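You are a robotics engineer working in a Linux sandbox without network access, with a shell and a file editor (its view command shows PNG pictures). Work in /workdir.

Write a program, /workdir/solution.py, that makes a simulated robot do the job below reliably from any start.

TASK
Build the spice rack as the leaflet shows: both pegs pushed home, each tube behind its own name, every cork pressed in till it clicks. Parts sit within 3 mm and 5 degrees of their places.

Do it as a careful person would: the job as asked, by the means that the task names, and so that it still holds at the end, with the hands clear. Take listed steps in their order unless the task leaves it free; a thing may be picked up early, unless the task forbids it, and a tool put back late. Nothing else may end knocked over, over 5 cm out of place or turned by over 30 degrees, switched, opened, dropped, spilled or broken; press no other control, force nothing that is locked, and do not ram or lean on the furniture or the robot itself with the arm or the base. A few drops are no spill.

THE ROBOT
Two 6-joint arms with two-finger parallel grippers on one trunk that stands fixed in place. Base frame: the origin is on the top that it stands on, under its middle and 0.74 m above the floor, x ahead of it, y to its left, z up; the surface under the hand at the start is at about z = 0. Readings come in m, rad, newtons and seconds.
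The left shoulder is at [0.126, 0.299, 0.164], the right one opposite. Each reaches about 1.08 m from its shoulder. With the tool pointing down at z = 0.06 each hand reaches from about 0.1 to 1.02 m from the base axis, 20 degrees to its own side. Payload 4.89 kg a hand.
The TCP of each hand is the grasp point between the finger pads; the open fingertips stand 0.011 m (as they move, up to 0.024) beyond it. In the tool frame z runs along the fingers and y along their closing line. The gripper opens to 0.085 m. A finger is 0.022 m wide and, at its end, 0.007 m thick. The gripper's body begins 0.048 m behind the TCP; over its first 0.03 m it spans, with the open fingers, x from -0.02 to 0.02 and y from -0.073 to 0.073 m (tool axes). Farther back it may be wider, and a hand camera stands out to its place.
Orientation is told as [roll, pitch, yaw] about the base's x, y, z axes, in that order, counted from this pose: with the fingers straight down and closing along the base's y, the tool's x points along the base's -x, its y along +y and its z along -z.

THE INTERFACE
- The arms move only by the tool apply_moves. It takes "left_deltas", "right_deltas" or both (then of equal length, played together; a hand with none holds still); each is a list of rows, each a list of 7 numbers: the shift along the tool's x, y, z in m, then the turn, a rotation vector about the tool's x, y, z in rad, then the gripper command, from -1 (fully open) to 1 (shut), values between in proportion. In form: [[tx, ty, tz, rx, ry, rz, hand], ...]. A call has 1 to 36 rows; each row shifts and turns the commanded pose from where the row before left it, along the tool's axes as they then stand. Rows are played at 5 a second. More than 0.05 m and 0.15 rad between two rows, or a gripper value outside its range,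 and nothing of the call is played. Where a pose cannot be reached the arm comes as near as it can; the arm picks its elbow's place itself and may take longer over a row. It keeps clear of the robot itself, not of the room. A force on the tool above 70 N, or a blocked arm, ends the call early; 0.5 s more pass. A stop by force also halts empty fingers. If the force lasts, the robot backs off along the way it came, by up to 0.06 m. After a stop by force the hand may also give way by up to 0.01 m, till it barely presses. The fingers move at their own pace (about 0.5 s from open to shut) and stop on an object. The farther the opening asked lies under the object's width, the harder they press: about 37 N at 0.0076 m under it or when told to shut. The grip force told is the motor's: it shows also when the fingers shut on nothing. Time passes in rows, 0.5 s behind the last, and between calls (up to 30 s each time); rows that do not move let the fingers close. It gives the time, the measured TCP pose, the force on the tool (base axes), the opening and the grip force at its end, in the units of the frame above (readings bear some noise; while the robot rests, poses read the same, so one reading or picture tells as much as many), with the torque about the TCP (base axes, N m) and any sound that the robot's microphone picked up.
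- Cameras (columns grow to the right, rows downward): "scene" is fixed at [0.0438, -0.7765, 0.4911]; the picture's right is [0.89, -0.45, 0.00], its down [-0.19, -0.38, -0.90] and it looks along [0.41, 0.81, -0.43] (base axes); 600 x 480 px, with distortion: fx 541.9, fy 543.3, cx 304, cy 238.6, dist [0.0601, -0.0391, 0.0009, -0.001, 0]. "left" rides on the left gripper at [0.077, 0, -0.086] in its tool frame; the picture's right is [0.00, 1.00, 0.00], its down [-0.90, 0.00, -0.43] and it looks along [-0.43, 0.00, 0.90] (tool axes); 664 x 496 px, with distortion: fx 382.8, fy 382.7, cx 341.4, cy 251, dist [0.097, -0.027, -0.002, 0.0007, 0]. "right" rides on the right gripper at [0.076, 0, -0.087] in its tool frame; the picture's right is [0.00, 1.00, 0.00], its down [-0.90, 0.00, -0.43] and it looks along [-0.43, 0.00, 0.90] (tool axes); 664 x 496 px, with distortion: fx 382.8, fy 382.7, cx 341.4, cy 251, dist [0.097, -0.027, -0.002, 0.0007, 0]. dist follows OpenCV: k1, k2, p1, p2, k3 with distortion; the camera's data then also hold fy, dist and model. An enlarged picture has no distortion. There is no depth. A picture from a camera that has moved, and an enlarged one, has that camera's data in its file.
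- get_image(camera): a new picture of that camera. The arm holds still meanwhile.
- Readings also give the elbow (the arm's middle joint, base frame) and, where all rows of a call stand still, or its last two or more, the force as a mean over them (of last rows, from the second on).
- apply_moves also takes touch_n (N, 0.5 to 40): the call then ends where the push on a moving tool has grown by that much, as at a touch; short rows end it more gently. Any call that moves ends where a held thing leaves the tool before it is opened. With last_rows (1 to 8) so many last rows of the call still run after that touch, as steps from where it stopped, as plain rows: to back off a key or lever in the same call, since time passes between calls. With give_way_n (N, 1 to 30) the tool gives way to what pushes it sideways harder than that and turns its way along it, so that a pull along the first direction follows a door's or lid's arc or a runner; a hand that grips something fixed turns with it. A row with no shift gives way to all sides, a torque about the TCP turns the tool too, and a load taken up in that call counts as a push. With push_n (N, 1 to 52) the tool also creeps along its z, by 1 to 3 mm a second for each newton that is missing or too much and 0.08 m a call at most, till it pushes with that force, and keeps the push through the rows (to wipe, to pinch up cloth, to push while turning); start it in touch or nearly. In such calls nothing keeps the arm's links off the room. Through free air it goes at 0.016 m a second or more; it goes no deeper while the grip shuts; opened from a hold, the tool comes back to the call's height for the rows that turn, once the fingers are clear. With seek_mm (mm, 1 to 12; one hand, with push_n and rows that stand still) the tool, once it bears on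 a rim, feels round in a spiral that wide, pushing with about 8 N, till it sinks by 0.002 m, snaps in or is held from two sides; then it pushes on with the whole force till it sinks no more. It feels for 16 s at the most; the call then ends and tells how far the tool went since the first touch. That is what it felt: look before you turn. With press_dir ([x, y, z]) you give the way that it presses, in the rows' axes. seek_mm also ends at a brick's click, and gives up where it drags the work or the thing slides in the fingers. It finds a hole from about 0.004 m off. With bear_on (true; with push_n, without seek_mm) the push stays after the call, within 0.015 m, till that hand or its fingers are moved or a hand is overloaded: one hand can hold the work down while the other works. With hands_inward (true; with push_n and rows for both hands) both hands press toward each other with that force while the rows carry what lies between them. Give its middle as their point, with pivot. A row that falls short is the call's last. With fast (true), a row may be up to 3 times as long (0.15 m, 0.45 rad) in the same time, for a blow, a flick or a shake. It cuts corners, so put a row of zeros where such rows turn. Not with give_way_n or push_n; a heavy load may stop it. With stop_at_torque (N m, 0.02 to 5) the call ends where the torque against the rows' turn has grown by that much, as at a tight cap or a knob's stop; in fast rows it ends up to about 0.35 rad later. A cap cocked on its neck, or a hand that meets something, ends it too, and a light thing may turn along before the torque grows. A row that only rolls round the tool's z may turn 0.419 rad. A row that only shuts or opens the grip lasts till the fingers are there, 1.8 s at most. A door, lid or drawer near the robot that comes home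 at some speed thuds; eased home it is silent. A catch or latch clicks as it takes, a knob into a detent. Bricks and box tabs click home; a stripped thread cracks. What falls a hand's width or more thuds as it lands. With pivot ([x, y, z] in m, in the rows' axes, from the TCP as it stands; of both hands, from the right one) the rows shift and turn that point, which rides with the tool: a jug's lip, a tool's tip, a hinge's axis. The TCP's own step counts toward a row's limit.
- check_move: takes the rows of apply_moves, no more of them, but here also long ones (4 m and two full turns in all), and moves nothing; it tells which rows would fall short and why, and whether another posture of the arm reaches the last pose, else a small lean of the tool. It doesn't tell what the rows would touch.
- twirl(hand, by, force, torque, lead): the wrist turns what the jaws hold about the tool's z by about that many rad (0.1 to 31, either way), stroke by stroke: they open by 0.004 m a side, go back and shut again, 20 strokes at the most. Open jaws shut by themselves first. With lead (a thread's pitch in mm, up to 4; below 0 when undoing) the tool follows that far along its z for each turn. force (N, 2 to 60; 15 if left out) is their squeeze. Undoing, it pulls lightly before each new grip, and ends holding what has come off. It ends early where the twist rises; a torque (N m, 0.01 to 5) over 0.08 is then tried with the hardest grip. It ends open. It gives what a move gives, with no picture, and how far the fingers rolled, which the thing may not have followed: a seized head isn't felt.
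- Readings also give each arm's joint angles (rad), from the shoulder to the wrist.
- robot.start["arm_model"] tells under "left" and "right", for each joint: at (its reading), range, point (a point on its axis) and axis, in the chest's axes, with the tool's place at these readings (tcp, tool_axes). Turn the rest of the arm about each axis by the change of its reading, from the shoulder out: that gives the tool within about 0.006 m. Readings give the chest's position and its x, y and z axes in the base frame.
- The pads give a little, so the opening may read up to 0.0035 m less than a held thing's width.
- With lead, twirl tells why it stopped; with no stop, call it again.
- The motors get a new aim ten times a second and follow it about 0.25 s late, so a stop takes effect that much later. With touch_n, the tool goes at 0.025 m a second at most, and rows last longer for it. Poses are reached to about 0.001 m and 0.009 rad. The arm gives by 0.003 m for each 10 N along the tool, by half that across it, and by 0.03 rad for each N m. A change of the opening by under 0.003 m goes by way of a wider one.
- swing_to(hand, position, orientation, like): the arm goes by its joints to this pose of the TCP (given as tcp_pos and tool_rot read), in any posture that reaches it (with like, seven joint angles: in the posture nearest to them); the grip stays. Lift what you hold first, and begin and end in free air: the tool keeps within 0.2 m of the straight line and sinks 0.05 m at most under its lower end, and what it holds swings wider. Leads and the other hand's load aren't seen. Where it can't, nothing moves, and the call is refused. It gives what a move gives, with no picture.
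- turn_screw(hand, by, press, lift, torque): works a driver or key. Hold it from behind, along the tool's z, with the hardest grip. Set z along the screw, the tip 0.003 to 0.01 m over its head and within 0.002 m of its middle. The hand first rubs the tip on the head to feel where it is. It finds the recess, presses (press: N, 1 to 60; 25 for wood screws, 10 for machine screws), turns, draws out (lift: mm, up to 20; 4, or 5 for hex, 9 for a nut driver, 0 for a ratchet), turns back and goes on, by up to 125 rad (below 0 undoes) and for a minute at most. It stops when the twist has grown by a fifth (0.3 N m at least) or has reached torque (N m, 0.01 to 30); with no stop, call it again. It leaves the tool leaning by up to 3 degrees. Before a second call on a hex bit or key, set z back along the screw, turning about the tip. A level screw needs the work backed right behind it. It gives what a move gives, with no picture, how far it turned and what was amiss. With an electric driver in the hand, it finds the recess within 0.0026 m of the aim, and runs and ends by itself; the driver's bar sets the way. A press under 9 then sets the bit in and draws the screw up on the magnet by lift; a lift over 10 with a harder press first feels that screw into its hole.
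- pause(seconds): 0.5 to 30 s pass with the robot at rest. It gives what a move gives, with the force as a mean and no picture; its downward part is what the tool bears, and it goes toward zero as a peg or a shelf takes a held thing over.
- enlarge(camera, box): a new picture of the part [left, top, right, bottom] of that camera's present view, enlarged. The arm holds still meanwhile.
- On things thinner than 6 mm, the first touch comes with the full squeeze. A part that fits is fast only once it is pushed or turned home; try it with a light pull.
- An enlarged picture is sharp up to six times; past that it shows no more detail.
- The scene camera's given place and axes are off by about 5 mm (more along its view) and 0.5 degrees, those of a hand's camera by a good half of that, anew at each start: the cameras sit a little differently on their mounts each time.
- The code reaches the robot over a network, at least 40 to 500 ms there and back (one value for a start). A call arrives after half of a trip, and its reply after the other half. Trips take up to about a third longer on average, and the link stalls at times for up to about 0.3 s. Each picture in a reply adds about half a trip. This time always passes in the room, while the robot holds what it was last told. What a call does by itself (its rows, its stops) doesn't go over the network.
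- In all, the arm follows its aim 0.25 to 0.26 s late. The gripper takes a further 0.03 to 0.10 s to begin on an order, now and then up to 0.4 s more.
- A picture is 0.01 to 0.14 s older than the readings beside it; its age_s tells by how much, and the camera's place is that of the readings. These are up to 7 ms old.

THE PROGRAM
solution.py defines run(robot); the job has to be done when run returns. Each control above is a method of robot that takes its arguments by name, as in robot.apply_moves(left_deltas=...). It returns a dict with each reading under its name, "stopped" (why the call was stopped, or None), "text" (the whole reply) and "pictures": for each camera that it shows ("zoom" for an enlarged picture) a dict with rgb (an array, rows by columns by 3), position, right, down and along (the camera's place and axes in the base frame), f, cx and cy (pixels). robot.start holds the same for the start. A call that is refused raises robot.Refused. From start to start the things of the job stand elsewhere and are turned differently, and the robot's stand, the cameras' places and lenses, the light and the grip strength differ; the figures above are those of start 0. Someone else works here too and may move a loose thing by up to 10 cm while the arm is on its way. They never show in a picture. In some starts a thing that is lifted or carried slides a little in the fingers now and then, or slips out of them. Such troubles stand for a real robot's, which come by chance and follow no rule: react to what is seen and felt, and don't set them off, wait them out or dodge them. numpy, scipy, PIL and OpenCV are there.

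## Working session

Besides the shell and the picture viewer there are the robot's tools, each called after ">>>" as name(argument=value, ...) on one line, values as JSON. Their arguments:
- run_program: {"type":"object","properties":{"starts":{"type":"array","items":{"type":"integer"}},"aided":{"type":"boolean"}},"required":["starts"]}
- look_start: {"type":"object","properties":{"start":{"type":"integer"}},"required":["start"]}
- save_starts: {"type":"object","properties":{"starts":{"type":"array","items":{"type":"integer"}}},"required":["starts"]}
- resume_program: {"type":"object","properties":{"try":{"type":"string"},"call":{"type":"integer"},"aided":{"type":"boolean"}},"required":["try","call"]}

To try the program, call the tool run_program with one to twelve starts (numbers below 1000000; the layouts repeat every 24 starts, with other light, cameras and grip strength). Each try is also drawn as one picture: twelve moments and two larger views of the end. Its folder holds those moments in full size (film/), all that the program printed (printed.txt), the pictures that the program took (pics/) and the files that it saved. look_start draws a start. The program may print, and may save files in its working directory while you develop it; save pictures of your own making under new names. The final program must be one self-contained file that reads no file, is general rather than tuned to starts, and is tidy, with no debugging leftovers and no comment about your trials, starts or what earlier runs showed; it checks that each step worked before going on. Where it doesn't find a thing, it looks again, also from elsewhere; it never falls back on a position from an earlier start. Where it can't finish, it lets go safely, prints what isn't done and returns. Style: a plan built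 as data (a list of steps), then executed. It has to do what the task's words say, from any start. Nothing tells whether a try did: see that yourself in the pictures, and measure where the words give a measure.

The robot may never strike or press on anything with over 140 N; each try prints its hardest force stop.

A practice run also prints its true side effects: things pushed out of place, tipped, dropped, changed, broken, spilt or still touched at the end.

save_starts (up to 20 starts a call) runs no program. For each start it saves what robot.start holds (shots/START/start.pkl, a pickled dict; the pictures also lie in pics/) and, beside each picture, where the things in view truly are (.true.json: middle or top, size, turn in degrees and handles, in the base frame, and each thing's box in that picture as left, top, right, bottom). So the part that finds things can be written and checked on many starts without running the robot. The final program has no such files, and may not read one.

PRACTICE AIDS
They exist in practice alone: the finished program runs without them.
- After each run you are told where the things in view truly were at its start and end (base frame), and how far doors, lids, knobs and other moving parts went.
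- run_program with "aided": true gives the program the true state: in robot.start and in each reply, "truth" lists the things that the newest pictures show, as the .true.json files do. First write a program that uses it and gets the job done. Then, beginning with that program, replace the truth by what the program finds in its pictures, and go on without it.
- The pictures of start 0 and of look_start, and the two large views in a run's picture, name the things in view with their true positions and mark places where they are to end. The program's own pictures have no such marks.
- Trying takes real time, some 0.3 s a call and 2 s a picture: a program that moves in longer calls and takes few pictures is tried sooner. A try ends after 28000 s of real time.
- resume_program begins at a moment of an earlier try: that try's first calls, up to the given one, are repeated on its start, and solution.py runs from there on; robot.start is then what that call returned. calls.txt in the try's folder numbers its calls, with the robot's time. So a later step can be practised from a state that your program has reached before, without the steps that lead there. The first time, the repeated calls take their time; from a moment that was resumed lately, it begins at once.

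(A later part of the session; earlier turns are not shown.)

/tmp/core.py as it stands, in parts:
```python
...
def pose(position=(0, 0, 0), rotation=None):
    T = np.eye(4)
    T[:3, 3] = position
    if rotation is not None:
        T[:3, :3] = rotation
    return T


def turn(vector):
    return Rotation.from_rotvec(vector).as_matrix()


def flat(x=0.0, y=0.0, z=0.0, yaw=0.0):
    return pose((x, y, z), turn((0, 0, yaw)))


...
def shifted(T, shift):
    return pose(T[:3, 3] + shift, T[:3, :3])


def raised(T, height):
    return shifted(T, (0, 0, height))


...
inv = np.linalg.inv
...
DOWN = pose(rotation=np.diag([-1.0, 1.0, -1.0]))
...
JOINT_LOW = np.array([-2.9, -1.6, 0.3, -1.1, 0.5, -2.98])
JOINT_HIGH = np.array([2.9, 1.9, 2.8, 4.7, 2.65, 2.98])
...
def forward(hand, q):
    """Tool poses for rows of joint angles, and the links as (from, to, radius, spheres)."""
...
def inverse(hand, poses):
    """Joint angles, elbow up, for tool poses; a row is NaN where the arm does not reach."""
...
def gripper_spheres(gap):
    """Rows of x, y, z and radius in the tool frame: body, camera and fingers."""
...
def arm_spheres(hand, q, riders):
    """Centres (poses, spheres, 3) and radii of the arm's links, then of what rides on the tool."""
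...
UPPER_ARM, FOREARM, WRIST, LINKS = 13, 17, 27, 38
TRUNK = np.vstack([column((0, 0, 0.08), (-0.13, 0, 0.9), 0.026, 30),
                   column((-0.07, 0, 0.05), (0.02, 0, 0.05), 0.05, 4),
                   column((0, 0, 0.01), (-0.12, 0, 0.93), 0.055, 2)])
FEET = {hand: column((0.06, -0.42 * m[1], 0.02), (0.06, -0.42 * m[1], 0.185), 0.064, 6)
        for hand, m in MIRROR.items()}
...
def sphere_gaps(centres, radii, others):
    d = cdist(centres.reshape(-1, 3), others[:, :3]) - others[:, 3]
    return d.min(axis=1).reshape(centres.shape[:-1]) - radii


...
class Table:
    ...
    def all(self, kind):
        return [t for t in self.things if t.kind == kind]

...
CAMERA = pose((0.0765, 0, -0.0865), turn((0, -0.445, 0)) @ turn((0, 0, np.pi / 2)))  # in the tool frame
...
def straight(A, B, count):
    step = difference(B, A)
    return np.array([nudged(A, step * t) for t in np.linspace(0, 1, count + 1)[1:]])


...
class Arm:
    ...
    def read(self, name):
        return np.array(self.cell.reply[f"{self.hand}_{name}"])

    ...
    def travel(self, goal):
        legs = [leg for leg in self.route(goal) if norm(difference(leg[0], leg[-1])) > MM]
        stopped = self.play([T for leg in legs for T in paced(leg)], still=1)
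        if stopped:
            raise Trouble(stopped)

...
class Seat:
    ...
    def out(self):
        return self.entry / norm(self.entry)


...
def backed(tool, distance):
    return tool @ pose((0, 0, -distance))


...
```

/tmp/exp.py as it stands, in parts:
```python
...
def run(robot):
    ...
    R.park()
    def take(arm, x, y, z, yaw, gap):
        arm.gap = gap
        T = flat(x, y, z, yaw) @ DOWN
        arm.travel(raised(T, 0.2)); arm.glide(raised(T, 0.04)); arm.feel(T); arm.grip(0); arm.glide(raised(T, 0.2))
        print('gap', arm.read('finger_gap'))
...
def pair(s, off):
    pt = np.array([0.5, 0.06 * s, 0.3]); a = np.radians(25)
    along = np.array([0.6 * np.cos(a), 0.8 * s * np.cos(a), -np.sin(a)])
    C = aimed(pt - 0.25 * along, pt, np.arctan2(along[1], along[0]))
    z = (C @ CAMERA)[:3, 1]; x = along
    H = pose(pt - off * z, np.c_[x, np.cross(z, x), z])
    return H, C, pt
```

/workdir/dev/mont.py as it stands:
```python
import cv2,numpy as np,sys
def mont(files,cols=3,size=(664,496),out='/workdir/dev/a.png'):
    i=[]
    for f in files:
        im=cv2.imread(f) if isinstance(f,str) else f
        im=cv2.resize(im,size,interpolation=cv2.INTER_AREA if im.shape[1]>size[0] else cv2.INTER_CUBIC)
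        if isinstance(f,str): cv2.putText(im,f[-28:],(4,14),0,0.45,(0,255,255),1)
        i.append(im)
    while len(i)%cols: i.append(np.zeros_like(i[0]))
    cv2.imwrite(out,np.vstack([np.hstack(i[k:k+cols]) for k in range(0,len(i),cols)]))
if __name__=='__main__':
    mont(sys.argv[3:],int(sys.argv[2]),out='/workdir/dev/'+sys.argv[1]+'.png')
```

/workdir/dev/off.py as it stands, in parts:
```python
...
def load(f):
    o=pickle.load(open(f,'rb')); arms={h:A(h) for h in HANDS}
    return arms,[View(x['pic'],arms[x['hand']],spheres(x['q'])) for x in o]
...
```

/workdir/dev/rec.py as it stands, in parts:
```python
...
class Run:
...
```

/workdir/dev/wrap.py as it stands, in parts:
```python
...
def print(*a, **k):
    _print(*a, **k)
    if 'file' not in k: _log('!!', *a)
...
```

```bash
cd /workdir; ls runs/020_start0; tail -5 runs/020_start0/calls.txt | cut -c1-600; sed -n '/== cork 7/,$p' runs/018_start1/log.txt | cut -c1-260 | head -60; grep -n -A12 "== cork 2" runs/018_start1/log.txt | cut -c1-200
```

```text
calls.txt
film
film.png
pics
printed.txt
solution.py
6 17.6 s apply_moves
7 19.4 s apply_moves
8 21.8 s apply_moves
9 26.7 s apply_moves
10 28.9 s apply_moves
== cork 7 call 578 t=1151
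pick cork  at [ 114.4 -319.2   12.2] left cost 3.4 lean 30 call 578
   fit pick cork v[103] s=0.69 d=[-0.5  0.8  0.3  0.   0.   0. ]
   call 582 t=1161 left pick F=[0.3 0.3 0.6] gap=0.0425
   call 584 t=1164 left pick F=[ 0.  -0.5  0. ] gap=0.027 left hand out of reach, approached as far as the arm can: row 4 (row 4: the arm would meet the robot's body; s
!! cork 7: the left arm fell short of a pose
   call 585 t=1165 left set_down F=[-0.3 -0.1  0.2] gap=0.027 left hand out of reach, approached as far as the arm can: row 1 (row 1: the arm would meet the robot's body; s
   call 586 t=1166 left set_down F=[-0.6 -0.7 -1.1] gap=0.027 left hand out of reach, approached as far as the arm can: row 1 (row 1: the arm would meet the robot's body; s
   call 587 t=1167 left set_down F=[ 0.4 -0.3  0.1] gap=0.027 left hand out of reach, approached as far as the arm can: row 1 (row 1: the arm would meet the robot's body; s
   call 588 t=1168 left set_down F=[-0.3 -0.4  0.1] gap=0.027 left hand out of reach, approached as far as the arm can: row 1 (row 1: the arm would meet the robot's body; s
   call 589 t=1169 left set_down F=[-0.4 -0.6 -0.3] gap=0.027 left hand out of reach, approached as far as the arm can: row 1 (row 1: the arm would meet the robot's body; s
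   call 590 t=1170 left set_down F=[-0.1 -0.3 -0.4] gap=0.027 left hand out of reach, approached as far as the arm can: row 1 (row 1: the arm would meet the robot's body; s
   call 591 t=1171 left set_down F=[-0.4 -0.1 -0.5] gap=0.027 left hand out of reach, approached as far as the arm can: row 1 (row 1: the arm would meet the robot's body; s
   call 592 t=1172 left set_down F=[-0.5 -0.6  0.2] gap=0.027 left hand out of reach, approached as far as the arm can: row 1 (row 1: the arm would meet the robot's body; s
   call 593 t=1173 left set_down F=[-0.3 -0.5 -0.1] gap=0.027 left hand out of reach, approached as far as the arm can: row 1 (row 1: the arm would meet the robot's body; s
   call 594 t=1174 left set_down F=[-0.3  0.  -0.1] gap=0.027 left hand out of reach, approached as far as the arm can: row 1 (row 1: the arm would meet the robot's body; s
   call 595 t=1175 left set_down F=[-0.4 -0.3  0. ] gap=0.027 left hand out of reach, approached as far as the arm can: row 1 (row 1: the arm would meet the robot's body; s
   call 596 t=1176 left set_down F=[ 0.   0.8 -0.3] gap=0.027 left hand out of reach, approached as far as the arm can: row 1 (row 1: the arm would meet the robot's body; s
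   call 597 t=1177 left set_down F=[0.2 0.5 0.5] gap=0.027 left hand out of reach, approached as far as the arm can: row 1 (row 1: the arm would meet the robot's body; s
   call 598 t=1178 left set_down F=[ 0.1  0.3 -0.3] gap=0.027 left hand out of reach, approached as far as the arm can: row 1 (row 1: the arm would meet the robot's body; s
   call 599 t=1179 left set_down F=[0.  0.2 0. ] gap=0.027 left hand out of reach, approached as far as the arm can: row 1 (row 1: the arm would meet the robot's body; s
   call 600 t=1180 left set_down F=[-0.9  0.6 -0.2] gap=0.027 left hand out of reach, approached as far as the arm can: row 1 (row 1: the arm would meet the robot's body; s
   call 601 t=1181 left set_down F=[ 0.1 -0.4  0.1] gap=0.027 left hand out of reach, approached as far as the arm can: row 1 (row 1: the arm would meet the robot's body; s
   call 602 t=1182 left set_down F=[ 0.3 -0.4 -0.6] gap=0.027 left hand out of reach, approached as far as the arm can: row 1 (row 1: the arm would meet the robot's body; s
   call 603 t=1183 left set_down F=[-0.4 -0.2 -0.2] gap=0.027 left hand out of reach, approached as far as the arm can: row 1 (row 1: the arm would meet the robot's body; s
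   call 604 t=1184 left set_down F=[ 0.3  0.4 -1.1] gap=0.027 left hand out of reach, approached as far as the arm can: row 1 (row 1: the arm would meet the robot's body; s
   call 605 t=1185 left set_down F=[0.2 0.  0.3] gap=0.027 left hand out of reach, approached as far as the arm can: row 1 (row 1: the arm would meet the robot's body; s
   call 606 t=1186 left set_down F=[-0.4  1.4 -0.2] gap=0.027 left hand out of reach, approached as far as the arm can: row 1 (row 1: the arm would meet the robot's body; s
   call 607 t=1187 left set_down F=[ 0.3 -0.2  0.2] gap=0.027 left hand out of reach, approached as far as the arm can: row 1 (row 1: the arm would meet the robot's body; s
   call 608 t=1188 left set_down F=[-0.3 -0.3 -0.1] gap=0.027 left hand out of reach, approached as far as the arm can: row 1 (row 1: the arm would meet the robot's body; s
   call 609 t=1189 left set_down F=[ 0.3  0.  -0.5] gap=0.027 left hand out of reach, approached as far as the arm can: row 1 (row 1: the arm would meet the robot's body; s
   call 610 t=1190 left set_down F=[ 0.6  0.3 -0.9] gap=0.027 left hand out of reach, approached as far as the arm can: row 1 (row 1: the arm would meet the robot's body; s
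   call 611 t=1192 left set_down F=[ 0.3 -0.2 -0.7] gap=0.027 left hand out of reach, approached as far as the arm can: row 1 (row 1: the arm would meet the robot's body; s
   call 612 t=1192 left set_down F=[-0.1 -0.6  0.2] gap=0.027 left hand out of reach, approached as far as the arm can: row 1 (row 1: the arm would meet the robot's body; s
   call 613 t=1194 left set_down F=[-0.1  0.3  0.6] gap=0.027 left hand out of reach, approached as far as the arm can: row 1 (row 1: the arm would meet the robot's body; s
   call 614 t=1194 left make_safe F=[ 0.2 -0.5 -0.4] gap=0.027 left hand out of reach, approached as far as the arm can: row 1 (row 1: the arm would meet the robot's body; s
pick cork  at [ 114.9 -320.    12.2] left cost 4.1 lean 30 call 614
   call 615 t=1198 left pick F=[0.4 0.5 0.1] gap=0.0423 left hand out of reach, approached as far as the arm can: row 1 (row 1: the arm would meet the robot's body; s
!! cork 7: the left arm fell short of a pose
   fit measure_hold cork v[104] s=0.13 d=[-2.6 -0.9 -0.   0.   0.   0. ]
   fit measure_hold cork v[104] s=0.15 d=[ -4.1  -0.6   1.8  -0.  -70.9  -0. ]
   fit measure_hold cork v[104] s=0.09 d=[  -1.6    0.9   -4.3   -0.  -115.6   -0. ]
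   fit measure_hold cork v[104] s=0.03 d=[ -0.2   0.1  -0.5   0.  -29.4   0. ]
   call 619 t=1204 left lead_in F=[-0.5  0.7  0.6] gap=0.0423
   call 624 t=1211 left lead_in F=[0.1 0.4 0.6] gap=0.0423 stopped in row 6 (left hand): the force on the tool changed by as much as was asked; the commanded pose now li
   short 13.9
pick cork  at [ 114.9 -320.    12.2] left cost 4.8 lean 30 call 627
   fit pick cork v[105] s=0.11 d=[ 1.5  7.4 -0.9  0.   0.   0. ]
!! cork 7: the cork is not where it was
   fit take_stock block v[106, 107, 108] s=0.88 d=[-1.7 -1.8 -0.4 -0.8 -0.   3.2]
stock {'plinth': 1, 'leaflet': 1, 'rail': 1, 'block': 1, 'holder': 1, 'tube': 7, 'upright': 2, 'peg': 2, 'cork': 7} [  20. -496.] [740. 690.]
pick cork  at [ 130.8 -335.3   12.2] left cost 4.2 lean 30 call 637
   fit pick cork v[109] s=0.34 d=[ 4.2 -0.9 -2.4  0.   0.   0. ]
!! cork 7: the cork is not where it was
   fit take_stock block v[110, 111, 112] s=0.89 d=[ 0.1  0.2  0.   0.9  0.  -3.5]
stock {'plinth': 1, 'leaflet': 1, 'rail': 1, 'block': 1, 'holder': 1, 'tube': 7, 'upright': 2, 'peg': 2, 'cork': 7} [  20. -496.] [740. 690.]
pick cork  at [ 126.2 -337.7   12.2] left cost 4.7 lean 30 call 648
   fit pick cork v[113] s=0.34 d=[ 8.6  1.7 -4.9  0.   0.   0. ]
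!! cork 7: the cork is not where it was
   fit take_stock block v[114, 115, 116] s=0.89 d=[-0.1 -0.1 -0.  -0.3 -0.   1.2]
499:== cork 2 call 450 t=913
500-pick cork  at [ 538.2 -179.1   12.2] left cost 0.3 lean 0 call 450
501-   fit pick cork v[80] s=0.75 d=[-0.9  2.  -0.   0.   0.   0. ]
502-   call 454 t=923 left pick F=[-0.6 -0.5 -0.1] gap=0.0422
503-!! cork 2: the fingers did not shut on the cork
504-   fit take_stock leaflet v[81, 82, 83] s=0.65 d=[ 0.2  1.3  0.1  0.6 -0.  -2.3]
505-   fit take_stock block v[81, 82, 83] s=0.93 d=[ 0.1  1.4  0.   0.8 -0.  -3.1]
506-   fit take_stock cork v[81, 82, 83] s=0.78 d=[ 0.2 -0.2  0.   0.   0.   0. ]
507-   fit take_stock cork v[81, 82, 83] s=0.83 d=[0.3 0.5 0.1 0.  0.  0. ]
508-   fit take_stock cork v[81, 82, 83] s=0.88 d=[0.5 1.3 0.1 0.  0.  0. ]
509-stock {'plinth': 1, 'leaflet': 1, 'rail': 1, 'block': 1, 'holder': 1, 'tube': 7, 'upright': 2, 'peg': 2, 'cork': 7} [  20. -496.] [740. 690.]
510-pick cork  at [494.  -63.5  12.2] right cost 0.2 lean 0 call 464
511-   fit pick cork v[84] s=0.77 d=[ 0.8 -0.1 -0.   0.   0.   0. ]
```

```bash
cd /workdir; cat dev/cmcheck.py | head -60; grep -rhoE "row [0-9]+: the arm[^)]*" runs/*/log.txt runs/*/printed.txt 2>/dev/null | sed -E 's/[0-9]+/N/g' | sort | uniq -c | sort -rn | head; ls runs/01[0-4]*/; cat runs/020_start0/calls.txt
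```

```text
exec(open('/workdir/src/a_geom.py').read())
import pickle,re,sys
o=pickle.load(open('runs/014_start0/cm.pkl','rb'))
oc,orad=arm_spheres('left',PARKED,gripper_spheres(OPEN)); other=np.c_[oc[0],orad]
def cl(T):
    q=inverse('right',T); c,r=arm_spheres('right',q,gripper_spheres(.045)); c=c[0]
    def d(S,i0=0):
        D=cdist(c[i0:],S[:,:3])-r[i0:,None]-S[:,3]; i,j=np.unravel_index(D.argmin(),D.shape); return (round(D.min()*1000),int(i+i0),int(j))
    own=np.c_[c,r][:UPPER_ARM]
    return dict(trunk=d(TRUNK),other=d(other),ofoot=d(FEET['left']),foot=d(FEET['right'],FOREARM),own=d(own,WRIST),fore=d(np.c_[c,r][FOREARM:WRIST-2],LINKS)),q[0]
bad=[];ok=[]
for a,b,t in o:
    P=[nudged(a,difference(b,a)*u) for u in np.linspace(0,1,25)]
    m=re.search(r'\(row (\d+): ([^;]*);',t)
    if m:
        k=int(m[1])-4
        if k>=1:
            c,q=cl(P[k]); key=min(c,key=lambda k:c[k][0]); bad.append((c[key][0],key,c[key],m[2],P[k][:3,3].round(3),q.round(2)))
        P=P[:max(k,0)]
    if P:
        c=min((cl(p)[0] for p in P),key=lambda c:min(v[0] for v in c.values())); key=min(c,key=lambda k:c[k][0]); ok.append((c[key],key))
for r in sorted(bad,key=lambda r:-r[0]): print(*r[1:])
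print(sorted(ok)[:30])
print('=====')
for a,b,t in o:
    P=[nudged(a,difference(b,a)*u) for u in np.linspace(0,1,25)]
    m=re.search(r'\(row (\d+): ([^;]*);',t); k=int(m[1])-4 if m else 25
    cs=[cl(p)[0] for p in P]
    tr=[c['trunk'][0] for c in cs]
    if k>=1 and (min(tr[:k+1])<3 or (m and tr[k]<30)):
        i=int(np.argmin(tr[:k+1])); c,r=arm_spheres('right',inverse('right',P[i]),gripper_spheres(.045))
        print(k,cs[i]['trunk'],c[0,cs[i]['trunk'][1]].round(3),TRUNK[cs[i]['trunk'][2]].round(3),tr[max(0,i-3):i+3], t[-100:-40] if m else '')
     32 row N: the arm would meet the robot's body; s
      4 row N: the arm would meet the robot's body; short by N.N m and N.N rad
      2 row N: the arm would meet the robot's body; short by N.N m and N.N rad; another posture of the arm reaches the last pose
      1 row N: the arm would meet the other arm; short by N.N m and N.N rad
runs/010_start0/:
calls.txt
film
film.png
peg.pkl
peg.png
peg2.pkl
peg2.png
peg3.pkl
peg3.png
pics
printed.txt
rail.pkl
rail.png
s0a.pkl
s0a.png
s0b.pkl
s0b.png
s1a.pkl
s1a.png
s1b.pkl
s1b.png
s2a.pkl
s2a.png
s2b.pkl
s2b.png
s3a.pkl
s3a.png
s3b.pkl
s3b.png
solution.py
up0.pkl
up0.png
up0b.pkl
up0b.png
up1.pkl
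up1.png
up1b.pkl
up1b.png

runs/011_start0/:
calls.txt
film
film.png
p0.pkl
p0.png
p1.pkl
p1.png
peg2.pkl
peg2.png
pf_0.png
ph_0.png
pics
printed.txt
solution.py
t0.pkl
t0.png
t1.pkl
t1.png
t2.pkl
t2.png
tf_0.png
tf_1.png
tf_2.png

runs/012_start0/:
calls.txt
film
film.png
p0.pkl
p0.png
p1.pkl
p1.png
peg2.pkl
peg2.png
peg3.pkl
peg3.png
pf_0.png
ph_0.png
pics
printed.txt
s3a.pkl
s3a.png
s3b.pkl
s3b.png
solution.py
t0.pkl
t0.png
t1.pkl
t1.png
t2.pkl
t2.png
tf_0.png
tf_1.png
tf_2.png

runs/013_start0/:
c0.pkl
c0.png
c1.pkl
c1.png
c2.pkl
c2.png
c3.pkl
c3.png
calls.txt
film
film.png
pics
printed.txt
s0.pkl
s0.png
s1.pkl
s1.png
s2.pkl
s2.png
s3.pkl
s3.png
s4.pkl
s4.png
s5.pkl
s5.png
s6.pkl
s6.png
solution.py
t0.pkl
t0.png
t1.pkl
t1.png
t2.pkl
t2.png
t3.pkl
t3.png
t4.pkl
t4.png

runs/014_start0/:
calls.txt
cm.pkl
film
film.png
pics
printed.txt
room0.pkl
room0.png
room1.pkl
room1.png
room2.pkl
room2.png
sc.pkl
sc.png
solution.py
1 1.9 s apply_moves
2 4.1 s apply_moves
3 9.2 s apply_moves
4 12.7 s apply_moves
5 15.0 s apply_moves
6 17.6 s apply_moves
7 19.4 s apply_moves
8 21.8 s apply_moves
9 26.7 s apply_moves
10 28.9 s apply_moves
```

View /workdir/runs/020_start0/film.png

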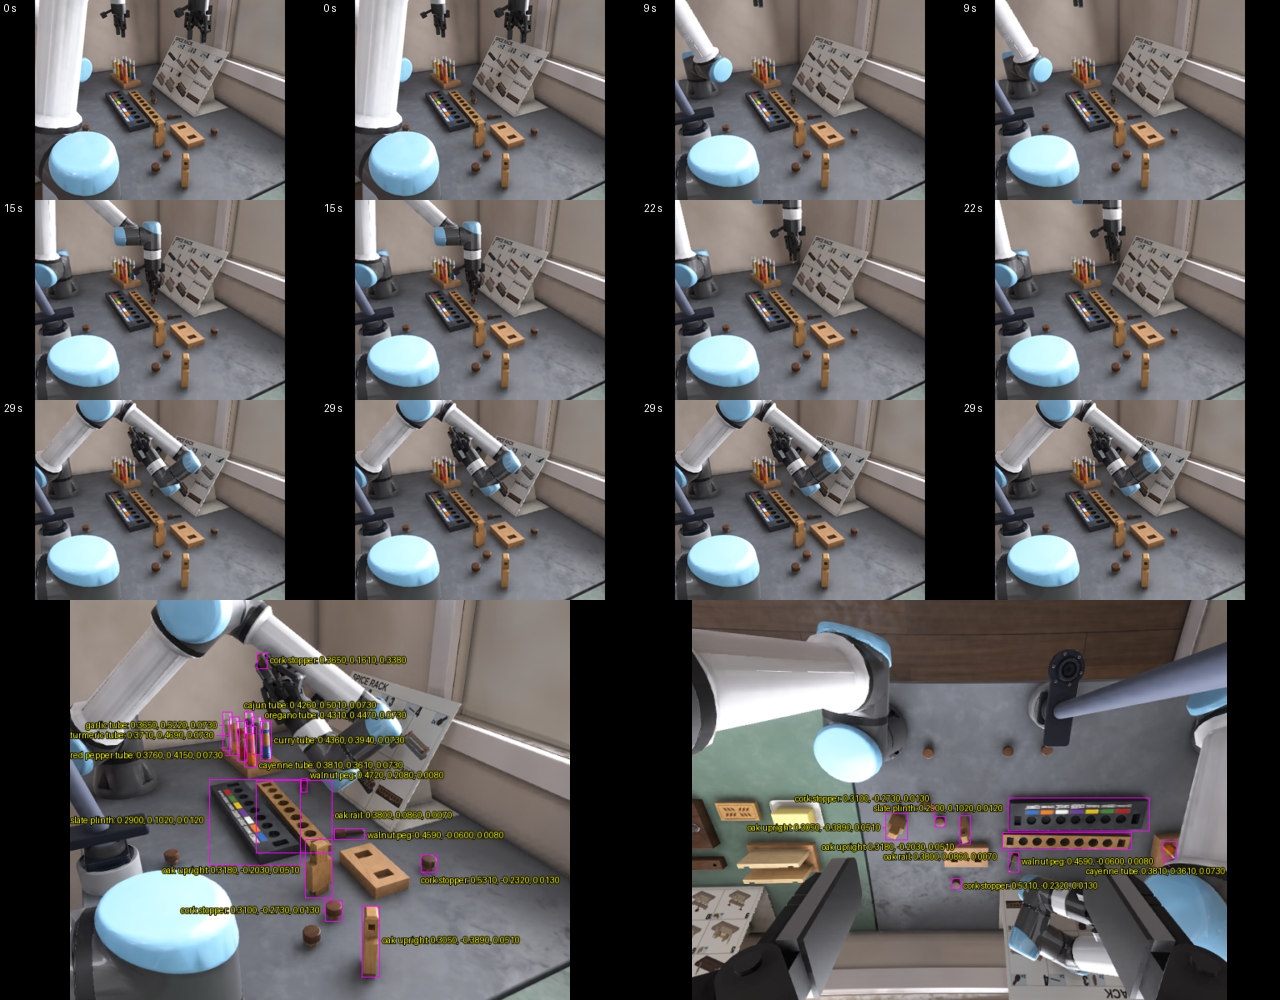

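```bash
cd /workdir; python3 - <<'E'
s=open('/tmp/exp.py').read()
s=s.replace("z = (C @ CAMERA)[:3, 1]; x = along","z = (C @ CAMERA)[:3, 1]; z = z * -np.sign(z[2]); x = along")
s=s.replace("np.arctan2(along[1], along[0]))","np.arctan2(along[1], along[0]) + np.pi)")
open('/tmp/exp.py','w').write(s)
E
cat /tmp/core.py /tmp/exp.py > solution.py
python3 - <<'E'
exec(open('/workdir/solution.py').read())
np.set_printoptions(precision=3,suppress=True)
for s,(a,b) in ((1,('left','right')),):
    H,C,pt=pair(s,0.02); print(inverse(a,H),inverse(b,C),C,H)
    sa=arm_spheres(a,inverse(a,H),gripper_spheres(0.02)); sb=arm_spheres(b,inverse(b,C),gripper_spheres(0.085))
    print(sphere_gaps(sa[0],sa[1],np.c_[sb[0][0],sb[1]]).min())
E
cat > /tmp/v2.py <<'E'
import sys; sys.path.insert(0,'/workdir/dev')
from rec import *
r=Run('018_start1'); _,_,hand,qs,T,lens=r.vrec[103]
oc,orad=arm_spheres('right',qs['right'][0],gripper_spheres(qs['right'][1])); other=np.c_[oc[0],orad]
def cl(T):
    q=inverse('left',T); c,r=arm_spheres('left',q,gripper_spheres(.027)); c=c[0]
    def d(S,i0=0):
        D=cdist(c[i0:],S[:,:3])-r[i0:,None]-S[:,3]; i,j=np.unravel_index(D.argmin(),D.shape); return (round(D.min()*1000),int(i+i0),int(j),c[i+i0].round(3))
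    own=np.c_[c,r][:UPPER_ARM]
    return dict(trunk=d(TRUNK),other=d(other),ofoot=d(FEET['right']),fore=d(np.c_[c,r][FOREARM:WRIST-2],LINKS)),q[0]
print(T); print(cl(T)); G=backed(T,-0.06)
for h in (0,0.01,0.02,0.03,0.05): print(h,cl(raised(G,h)))
E
python3 /tmp/v2.py
```

```text
[[ 0.257  0.164  1.48   1.469  1.169 -1.993]] [[ 0.181  0.174  2.528  4.285  0.825 -3.134]] [[-0.005  0.8    0.6    0.416]
 [-0.007 -0.6    0.8   -0.052]
 [ 1.    -0.     0.009  0.33 ]
 [ 0.     0.     0.     1.   ]] [[ 0.544  0.8   -0.254  0.505]
 [ 0.725 -0.6   -0.338  0.067]
 [-0.423 -0.    -0.906  0.318]
 [ 0.     0.     0.     1.   ]]
0.12408761029379103
[[ 0.31  0.93 -0.18  0.13]
 [ 0.81 -0.36 -0.46 -0.29]
 [-0.5  -0.   -0.87  0.08]
 [ 0.    0.    0.    1.  ]]
({'trunk': (101, 16, 15, array([0.01, 0.16, 0.53])), 'other': (99, 41, 0, array([ 0.14, -0.27,  0.19])), 'ofoot': (68, 46, 1, array([ 0.11, -0.29,  0.07])), 'fore': (177, 38, 7, array([ 0.16, -0.22,  0.21]))}, array([ 1.16,  0.54,  1.81,  2.73,  1.21, -0.71]))
0 ({'trunk': (66, 16, 14, array([0.02, 0.12, 0.5 ])), 'other': (72, 41, 0, array([ 0.13, -0.3 ,  0.14])), 'ofoot': (37, 46, 0, array([ 0.1 , -0.32,  0.02])), 'fore': (175, 38, 7, array([ 0.15, -0.24,  0.16]))}, array([ 1.19,  0.67,  1.75,  2.81,  1.23, -0.67]))
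0.01 ({'trunk': (70, 16, 14, array([0.02, 0.12, 0.5 ])), 'other': (71, 41, 0, array([ 0.13, -0.3 ,  0.15])), 'ofoot': (37, 46, 0, array([ 0.1 , -0.32,  0.03])), 'fore': (175, 38, 7, array([ 0.15, -0.24,  0.17]))}, array([ 1.19,  0.65,  1.75,  2.79,  1.23, -0.67]))
0.02 ({'trunk': (74, 16, 15, array([0.02, 0.13, 0.51])), 'other': (70, 41, 0, array([ 0.13, -0.3 ,  0.16])), 'ofoot': (38, 46, 1, array([ 0.1 , -0.32,  0.04])), 'fore': (176, 38, 7, array([ 0.15, -0.24,  0.18]))}, array([ 1.19,  0.64,  1.74,  2.77,  1.23, -0.67]))
0.03 ({'trunk': (77, 16, 15, array([0.01, 0.14, 0.51])), 'other': (70, 41, 0, array([ 0.13, -0.3 ,  0.17])), 'ofoot': (37, 46, 1, array([ 0.1 , -0.32,  0.05])), 'fore': (176, 38, 7, array([ 0.15, -0.24,  0.19]))}, array([ 1.19,  0.62,  1.74,  2.75,  1.23, -0.67]))
0.05 ({'trunk': (85, 16, 15, array([0.01, 0.15, 0.52])), 'other': (71, 41, 0, array([ 0.13, -0.3 ,  0.19])), 'ofoot': (38, 46, 1, array([ 0.1 , -0.32,  0.07])), 'fore': (177, 38, 7, array([ 0.15, -0.24,  0.21]))}, array([ 1.19,  0.59,  1.73,  2.71,  1.23, -0.67]))
```

```bash
cd /workdir; grep -n "check_move" -B25 -A8 runs/014_start0/solution.py | tail -60; python3 - <<'E'
import pickle
o=pickle.load(open('/workdir/runs/014_start0/cm.pkl','rb'))
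print(len(o)); 
for t in list({x[2][:60]:x[2] for x in o}.values())[:5]: print(repr(t))
E
```

```text
282-TRUNK = np.vstack([column((0, 0, 0.08), (-0.13, 0, 0.9), 0.026, 30),
283-                   column((-0.07, 0, 0.05), (0.02, 0, 0.05), 0.05, 4),
284-                   column((0, 0, 0.01), (-0.12, 0, 0.93), 0.055, 2)])
285-FEET = {hand: column((0.06, -0.42 * m[1], 0.02), (0.06, -0.42 * m[1], 0.185), 0.064, 6)
286-        for hand, m in MIRROR.items()}
287-def run(robot):
288-    b=B(robot)
289-    for h in HANDS: b.rel(h,[0,0,.15])
290-    T=forward('left',PARKED)[0][0]; b.joint('left',T[:3,3],T[:3,:3],still=2)
291-    b.joint('right',[.35,-.1,.4],R0,still=2); b.grip('right',.045)
292-    b.snap('scene','sc')
293-    rng=np.random.default_rng(1); out=[]; p0,Ra=b.pose('right'); T0=pose(p0,Ra)
294-    while len(out)<260:
295-        k=len(out)%4
296-        c=[(0.03,0),(0.06,.42),(.06,-.42),(0,-.1)][k]; a=rng.uniform(-1.7,1.7); r=rng.uniform(.04,.25)
297-        yaw=rng.uniform(-2.2,2.8); z=rng.uniform(.03,.25)
298-        B_=flat(c[0]+r*np.cos(a),c[1]+r*np.sin(a),z,yaw)@DOWN
299-        A_=shifted(B_,np.array([np.cos(a*.5),np.sin(a*.5),0])*.22)
300-        if k==1: A_=shifted(B_,[.15,-.2,0])
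301-        q=inverse('right',[A_,B_])
302-        if not ((q>JOINT_LOW)&(q<JOINT_HIGH)).all(): continue
303-        rows=[]; P=T0
304-        qs=np.linspace(inverse('right',T0)[0],q[0],5)[1:]
305-        for Q in list(forward('right',qs)[0])+[nudged(A_,difference(B_,A_)*t) for t in np.linspace(0,1,25)[1:]]:
306-            D=inv(P)@Q; rows.append([float(v) for v in np.r_[D[:3,3],Rotation.from_matrix(D[:3,:3]).as_rotvec(),b.g['right']]]); P=Q
307:        try: r=robot.check_move(right_deltas=rows)
308-        except robot.Refused as e: print(e); continue
309-        out.append((A_,B_,r['text']))
310-    pickle.dump(out,open('cm.pkl','wb'))
311-    for k,(yaw,pit) in enumerate(((0,-1.2),(1.2,-1.2),(.6,-1.5))):
312-        b.joint('right',[.5,-.05,.6],Rz(yaw)@Ry(pit)@R0,still=2); b.snap('right',f'room{k}')
260
'every row is in reach'
"right hand would fall short: row 4, 5, 6, 7, 8, 9, 10, 11, 12, 13, 14, 15, 16, 17, 18, 19, 20, 21, 22, 23, 24, 25, 26, 27, 28 (row 4: the arm would meet the robot's body; short by 0.03 m and 0.0 rad; another posture of the arm reaches the last pose)"
"right hand would fall short: row 18, 19, 20, 21, 22, 23, 24, 25, 26, 27, 28 (row 18: the arm would meet the robot's body; short by 0.013 m and 0.0 rad; no clear posture reaches the last pose from here)"
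"right hand would fall short: row 28 (row 28: the arm would meet the robot's body; short by 0.004 m and 0.0 rad; no clear posture reaches the last pose from here; it does with the tool turned by [-0.262, 0.017, 0.0] rad about the base axes)"
'right hand would fall short: row 24, 25, 26, 27, 28 (row 24: the arm would meet the other arm; short by 0.009 m and 0.0 rad; no clear posture reaches the last pose from here)'
```

```bash
cd /workdir; python3 - <<'E'
s=open('/tmp/exp.py').read()
s=s.replace("    def take(arm,",'''    L.travel(flat(0.35, 0.0, 0.4) @ DOWN)
    rng = np.random.default_rng(1); out = []; T0 = L.T
    while len(out) < 330:
        k = len(out) % 3
        c = [(0.06, -0.42), (0.06, -0.42), (0.03, 0)][k]; a = rng.uniform(0, 1.5) if k < 2 else rng.uniform(-1.5, 1.5); r = rng.uniform(.05, .13)
        z = rng.uniform(.02, .05) if k != 1 else rng.uniform(0.02, 0.25)
        B = flat(c[0] + r * np.cos(a), c[1] + r * np.sin(a), z, rng.uniform(-3.1, 3.1)) @ DOWN @ pose(rotation=turn((0, rng.choice([0, 0, .14, .26, .52, .78]) * rng.choice([-1, 1]), 0)))
        A = shifted(B, np.array([np.cos(a * .6), np.sin(a * .6), 0]) * .15)
        q = inverse('left', [A, B])
        if not ((q > JOINT_LOW) & (q < JOINT_HIGH)).all(): continue
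        g = [-1, 0.4][len(out) // 3 % 2]
        rows = []; P = T0
        for Q in list(forward('left', np.linspace(inverse('left', T0)[0], q[0], 5)[1:])[0]) + list(straight(A, B, 30)):
            D = inv(P) @ Q; rows.append([float(v) for v in np.r_[D[:3, 3], Rotation.from_matrix(D[:3, :3]).as_rotvec(), g]]); P = Q
        try: rr = robot.check_move(left_deltas=rows)
        except robot.Refused as e: print(e); continue
        out.append((A, B, g, rr['text']))
    pickle.dump((out, R.q), open('cm.pkl', 'wb'))
    def take(arm,''',1)
s=s.replace("+ np.pi)\n","+ np.pi * 0)\n")
s=s.replace("pt = np.array([0.5, 0.06 * s, 0.3]); a = np.radians(25)","pt = np.array([0.5, 0.06 * s, 0.3]); a = np.radians(40)")
open('/tmp/exp.py','w').write(s)
E
cat /tmp/core.py /tmp/exp.py > solution.py
python3 - <<'E'
exec(open('/workdir/solution.py').read())
np.set_printoptions(precision=3,suppress=True)
for s,(a,b) in ((1,('left','right')),):
    H,C,pt=pair(s,0.02); print(inverse(a,H),inverse(b,C),C,H,sep='\n')
    sa=arm_spheres(a,inverse(a,H),gripper_spheres(0.02)); sb=arm_spheres(b,inverse(b,C),gripper_spheres(0.085))
    print(sphere_gaps(sa[0],sa[1],np.c_[sb[0][0],sb[1]]).min())
E
```

```text
[[ 0.164  0.208  1.473  1.311  0.964 -2.167]]
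[[ 0.498 -0.089  1.639  1.942  1.397 -0.395]]
[[-0.546 -0.8    0.249  0.448]
 [-0.728  0.6    0.332 -0.009]
 [-0.415  0.    -0.91   0.414]
 [ 0.     0.     0.     1.   ]]
[[ 0.46   0.8   -0.386  0.508]
 [ 0.613 -0.6   -0.514  0.07 ]
 [-0.643 -0.    -0.766  0.315]
 [ 0.     0.     0.     1.   ]]
0.10535248369721606
```

>>> run_program(starts=[0])

```text
start 0: the program ran to its end; ended at 238 s after 381 calls; force stops 0; side effects: none; picture: runs/021_start0/film.png
truly, at the start (base frame, m): slate plinth middle [0.29, 0.102, 0.012], turned -89.0 degrees; oak upright middle [0.318, -0.203, 0.051], turned 105.0 degrees; walnut peg middle [0.472, 0.208, 0.008], turned 157.0 degrees; oak upright middle [0.305, -0.389, 0.051], turned -29.0 degrees; walnut peg middle [0.459, -0.06, 0.008], turned -107.0 degrees; oak rail middle [0.38, 0.086, 0.007], turned -91.0 degrees; red pepper tube middle [0.376, 0.415, 0.073], turned -84.0 degrees; oregano tube middle [0.431, 0.447, 0.073], turned -84.0 degrees; turmeric tube middle [0.371, 0.469, 0.073], turned -84.0 degrees; cajun tube middle [0.426, 0.501, 0.073], turned -84.0 degrees; garlic tube middle [0.365, 0.522, 0.073], turned -84.0 degrees; cayenne tube middle [0.381, 0.361, 0.073], turned -84.0 degrees; curry tube middle [0.436, 0.394, 0.073], turned -84.0 degrees; cork stopper middle [0.438, 0.11, 0.013], turned 73.0 degrees; cork stopper middle [0.531, -0.232, 0.013], turned 41.0 degrees; cork stopper middle [0.31, -0.273, 0.013], turned -142.0 degrees
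truly, at the end (base frame, m): slate plinth middle [0.29, 0.102, 0.012], turned -89.0 degrees; oak upright middle [0.318, -0.203, 0.051], turned 105.0 degrees; walnut peg middle [0.472, 0.208, 0.008], turned 157.0 degrees; oak upright middle [0.305, -0.389, 0.051], turned -29.0 degrees; walnut peg middle [0.459, -0.06, 0.008], turned -107.0 degrees; oak rail middle [0.38, 0.086, 0.007], turned -91.0 degrees; red pepper tube middle [0.545, 0.3, 0.061], turned -89.0 degrees; oregano tube middle [0.431, 0.447, 0.073], turned -84.0 degrees; turmeric tube middle [0.371, 0.469, 0.073], turned -84.0 degrees; cajun tube middle [0.426, 0.501, 0.073], turned -84.0 degrees; garlic tube middle [0.365, 0.522, 0.073], turned -84.0 degrees; cayenne tube middle [0.381, 0.361, 0.073], turned -84.0 degrees; curry tube middle [0.436, 0.394, 0.073], turned -84.0 degrees; cork stopper middle [0.427, 0.059, 0.013], turned 71.0 degrees; cork stopper middle [0.531, -0.232, 0.013], turned 41.0 degrees; cork stopper middle [0.31, -0.273, 0.013], turned -142.0 degrees
gap 0.0
gap 0.0249
t_joint angles: [1.41, -0.154, 0.0, 0.614, 0.463, 1.573, 1.408]
right_elbow: [0.0429, -0.4842, 0.585]
chest position: [0.0, 0.0, 0.1639]
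chest axes: [[1.0, 0.0, 0.0], [0.0, 1.0, 0.0], [0.0, 0.0, 1.0]]
```

```bash
cd /workdir; python3 - <<'E'
import pickle,cv2,sys,numpy as np
sys.path.insert(0,'dev'); from mont import mont
ims=[]
for t in ('cork','tube','tubebot','tubetop'):
    p,z,T=pickle.load(open(f'runs/021_start0/{t}.pkl','rb')); print(z['rgb'].shape,z['f']); ims.append(np.ascontiguousarray(z['rgb'][:,:,::-1]))
v=pickle.load(open('runs/021_start0/views.pkl','rb'))
ims+=[np.ascontiguousarray(v[0][1]['rgb'][:,:,::-1]),np.ascontiguousarray(v[1][1]['rgb'][:,:,::-1])]
mont(ims,3,(660,660))
E
```

```text
(498, 664, 3) 2051.0
(498, 664, 3) 788.3
(498, 664, 3) 2621.2
(498, 664, 3) 2612.7
```

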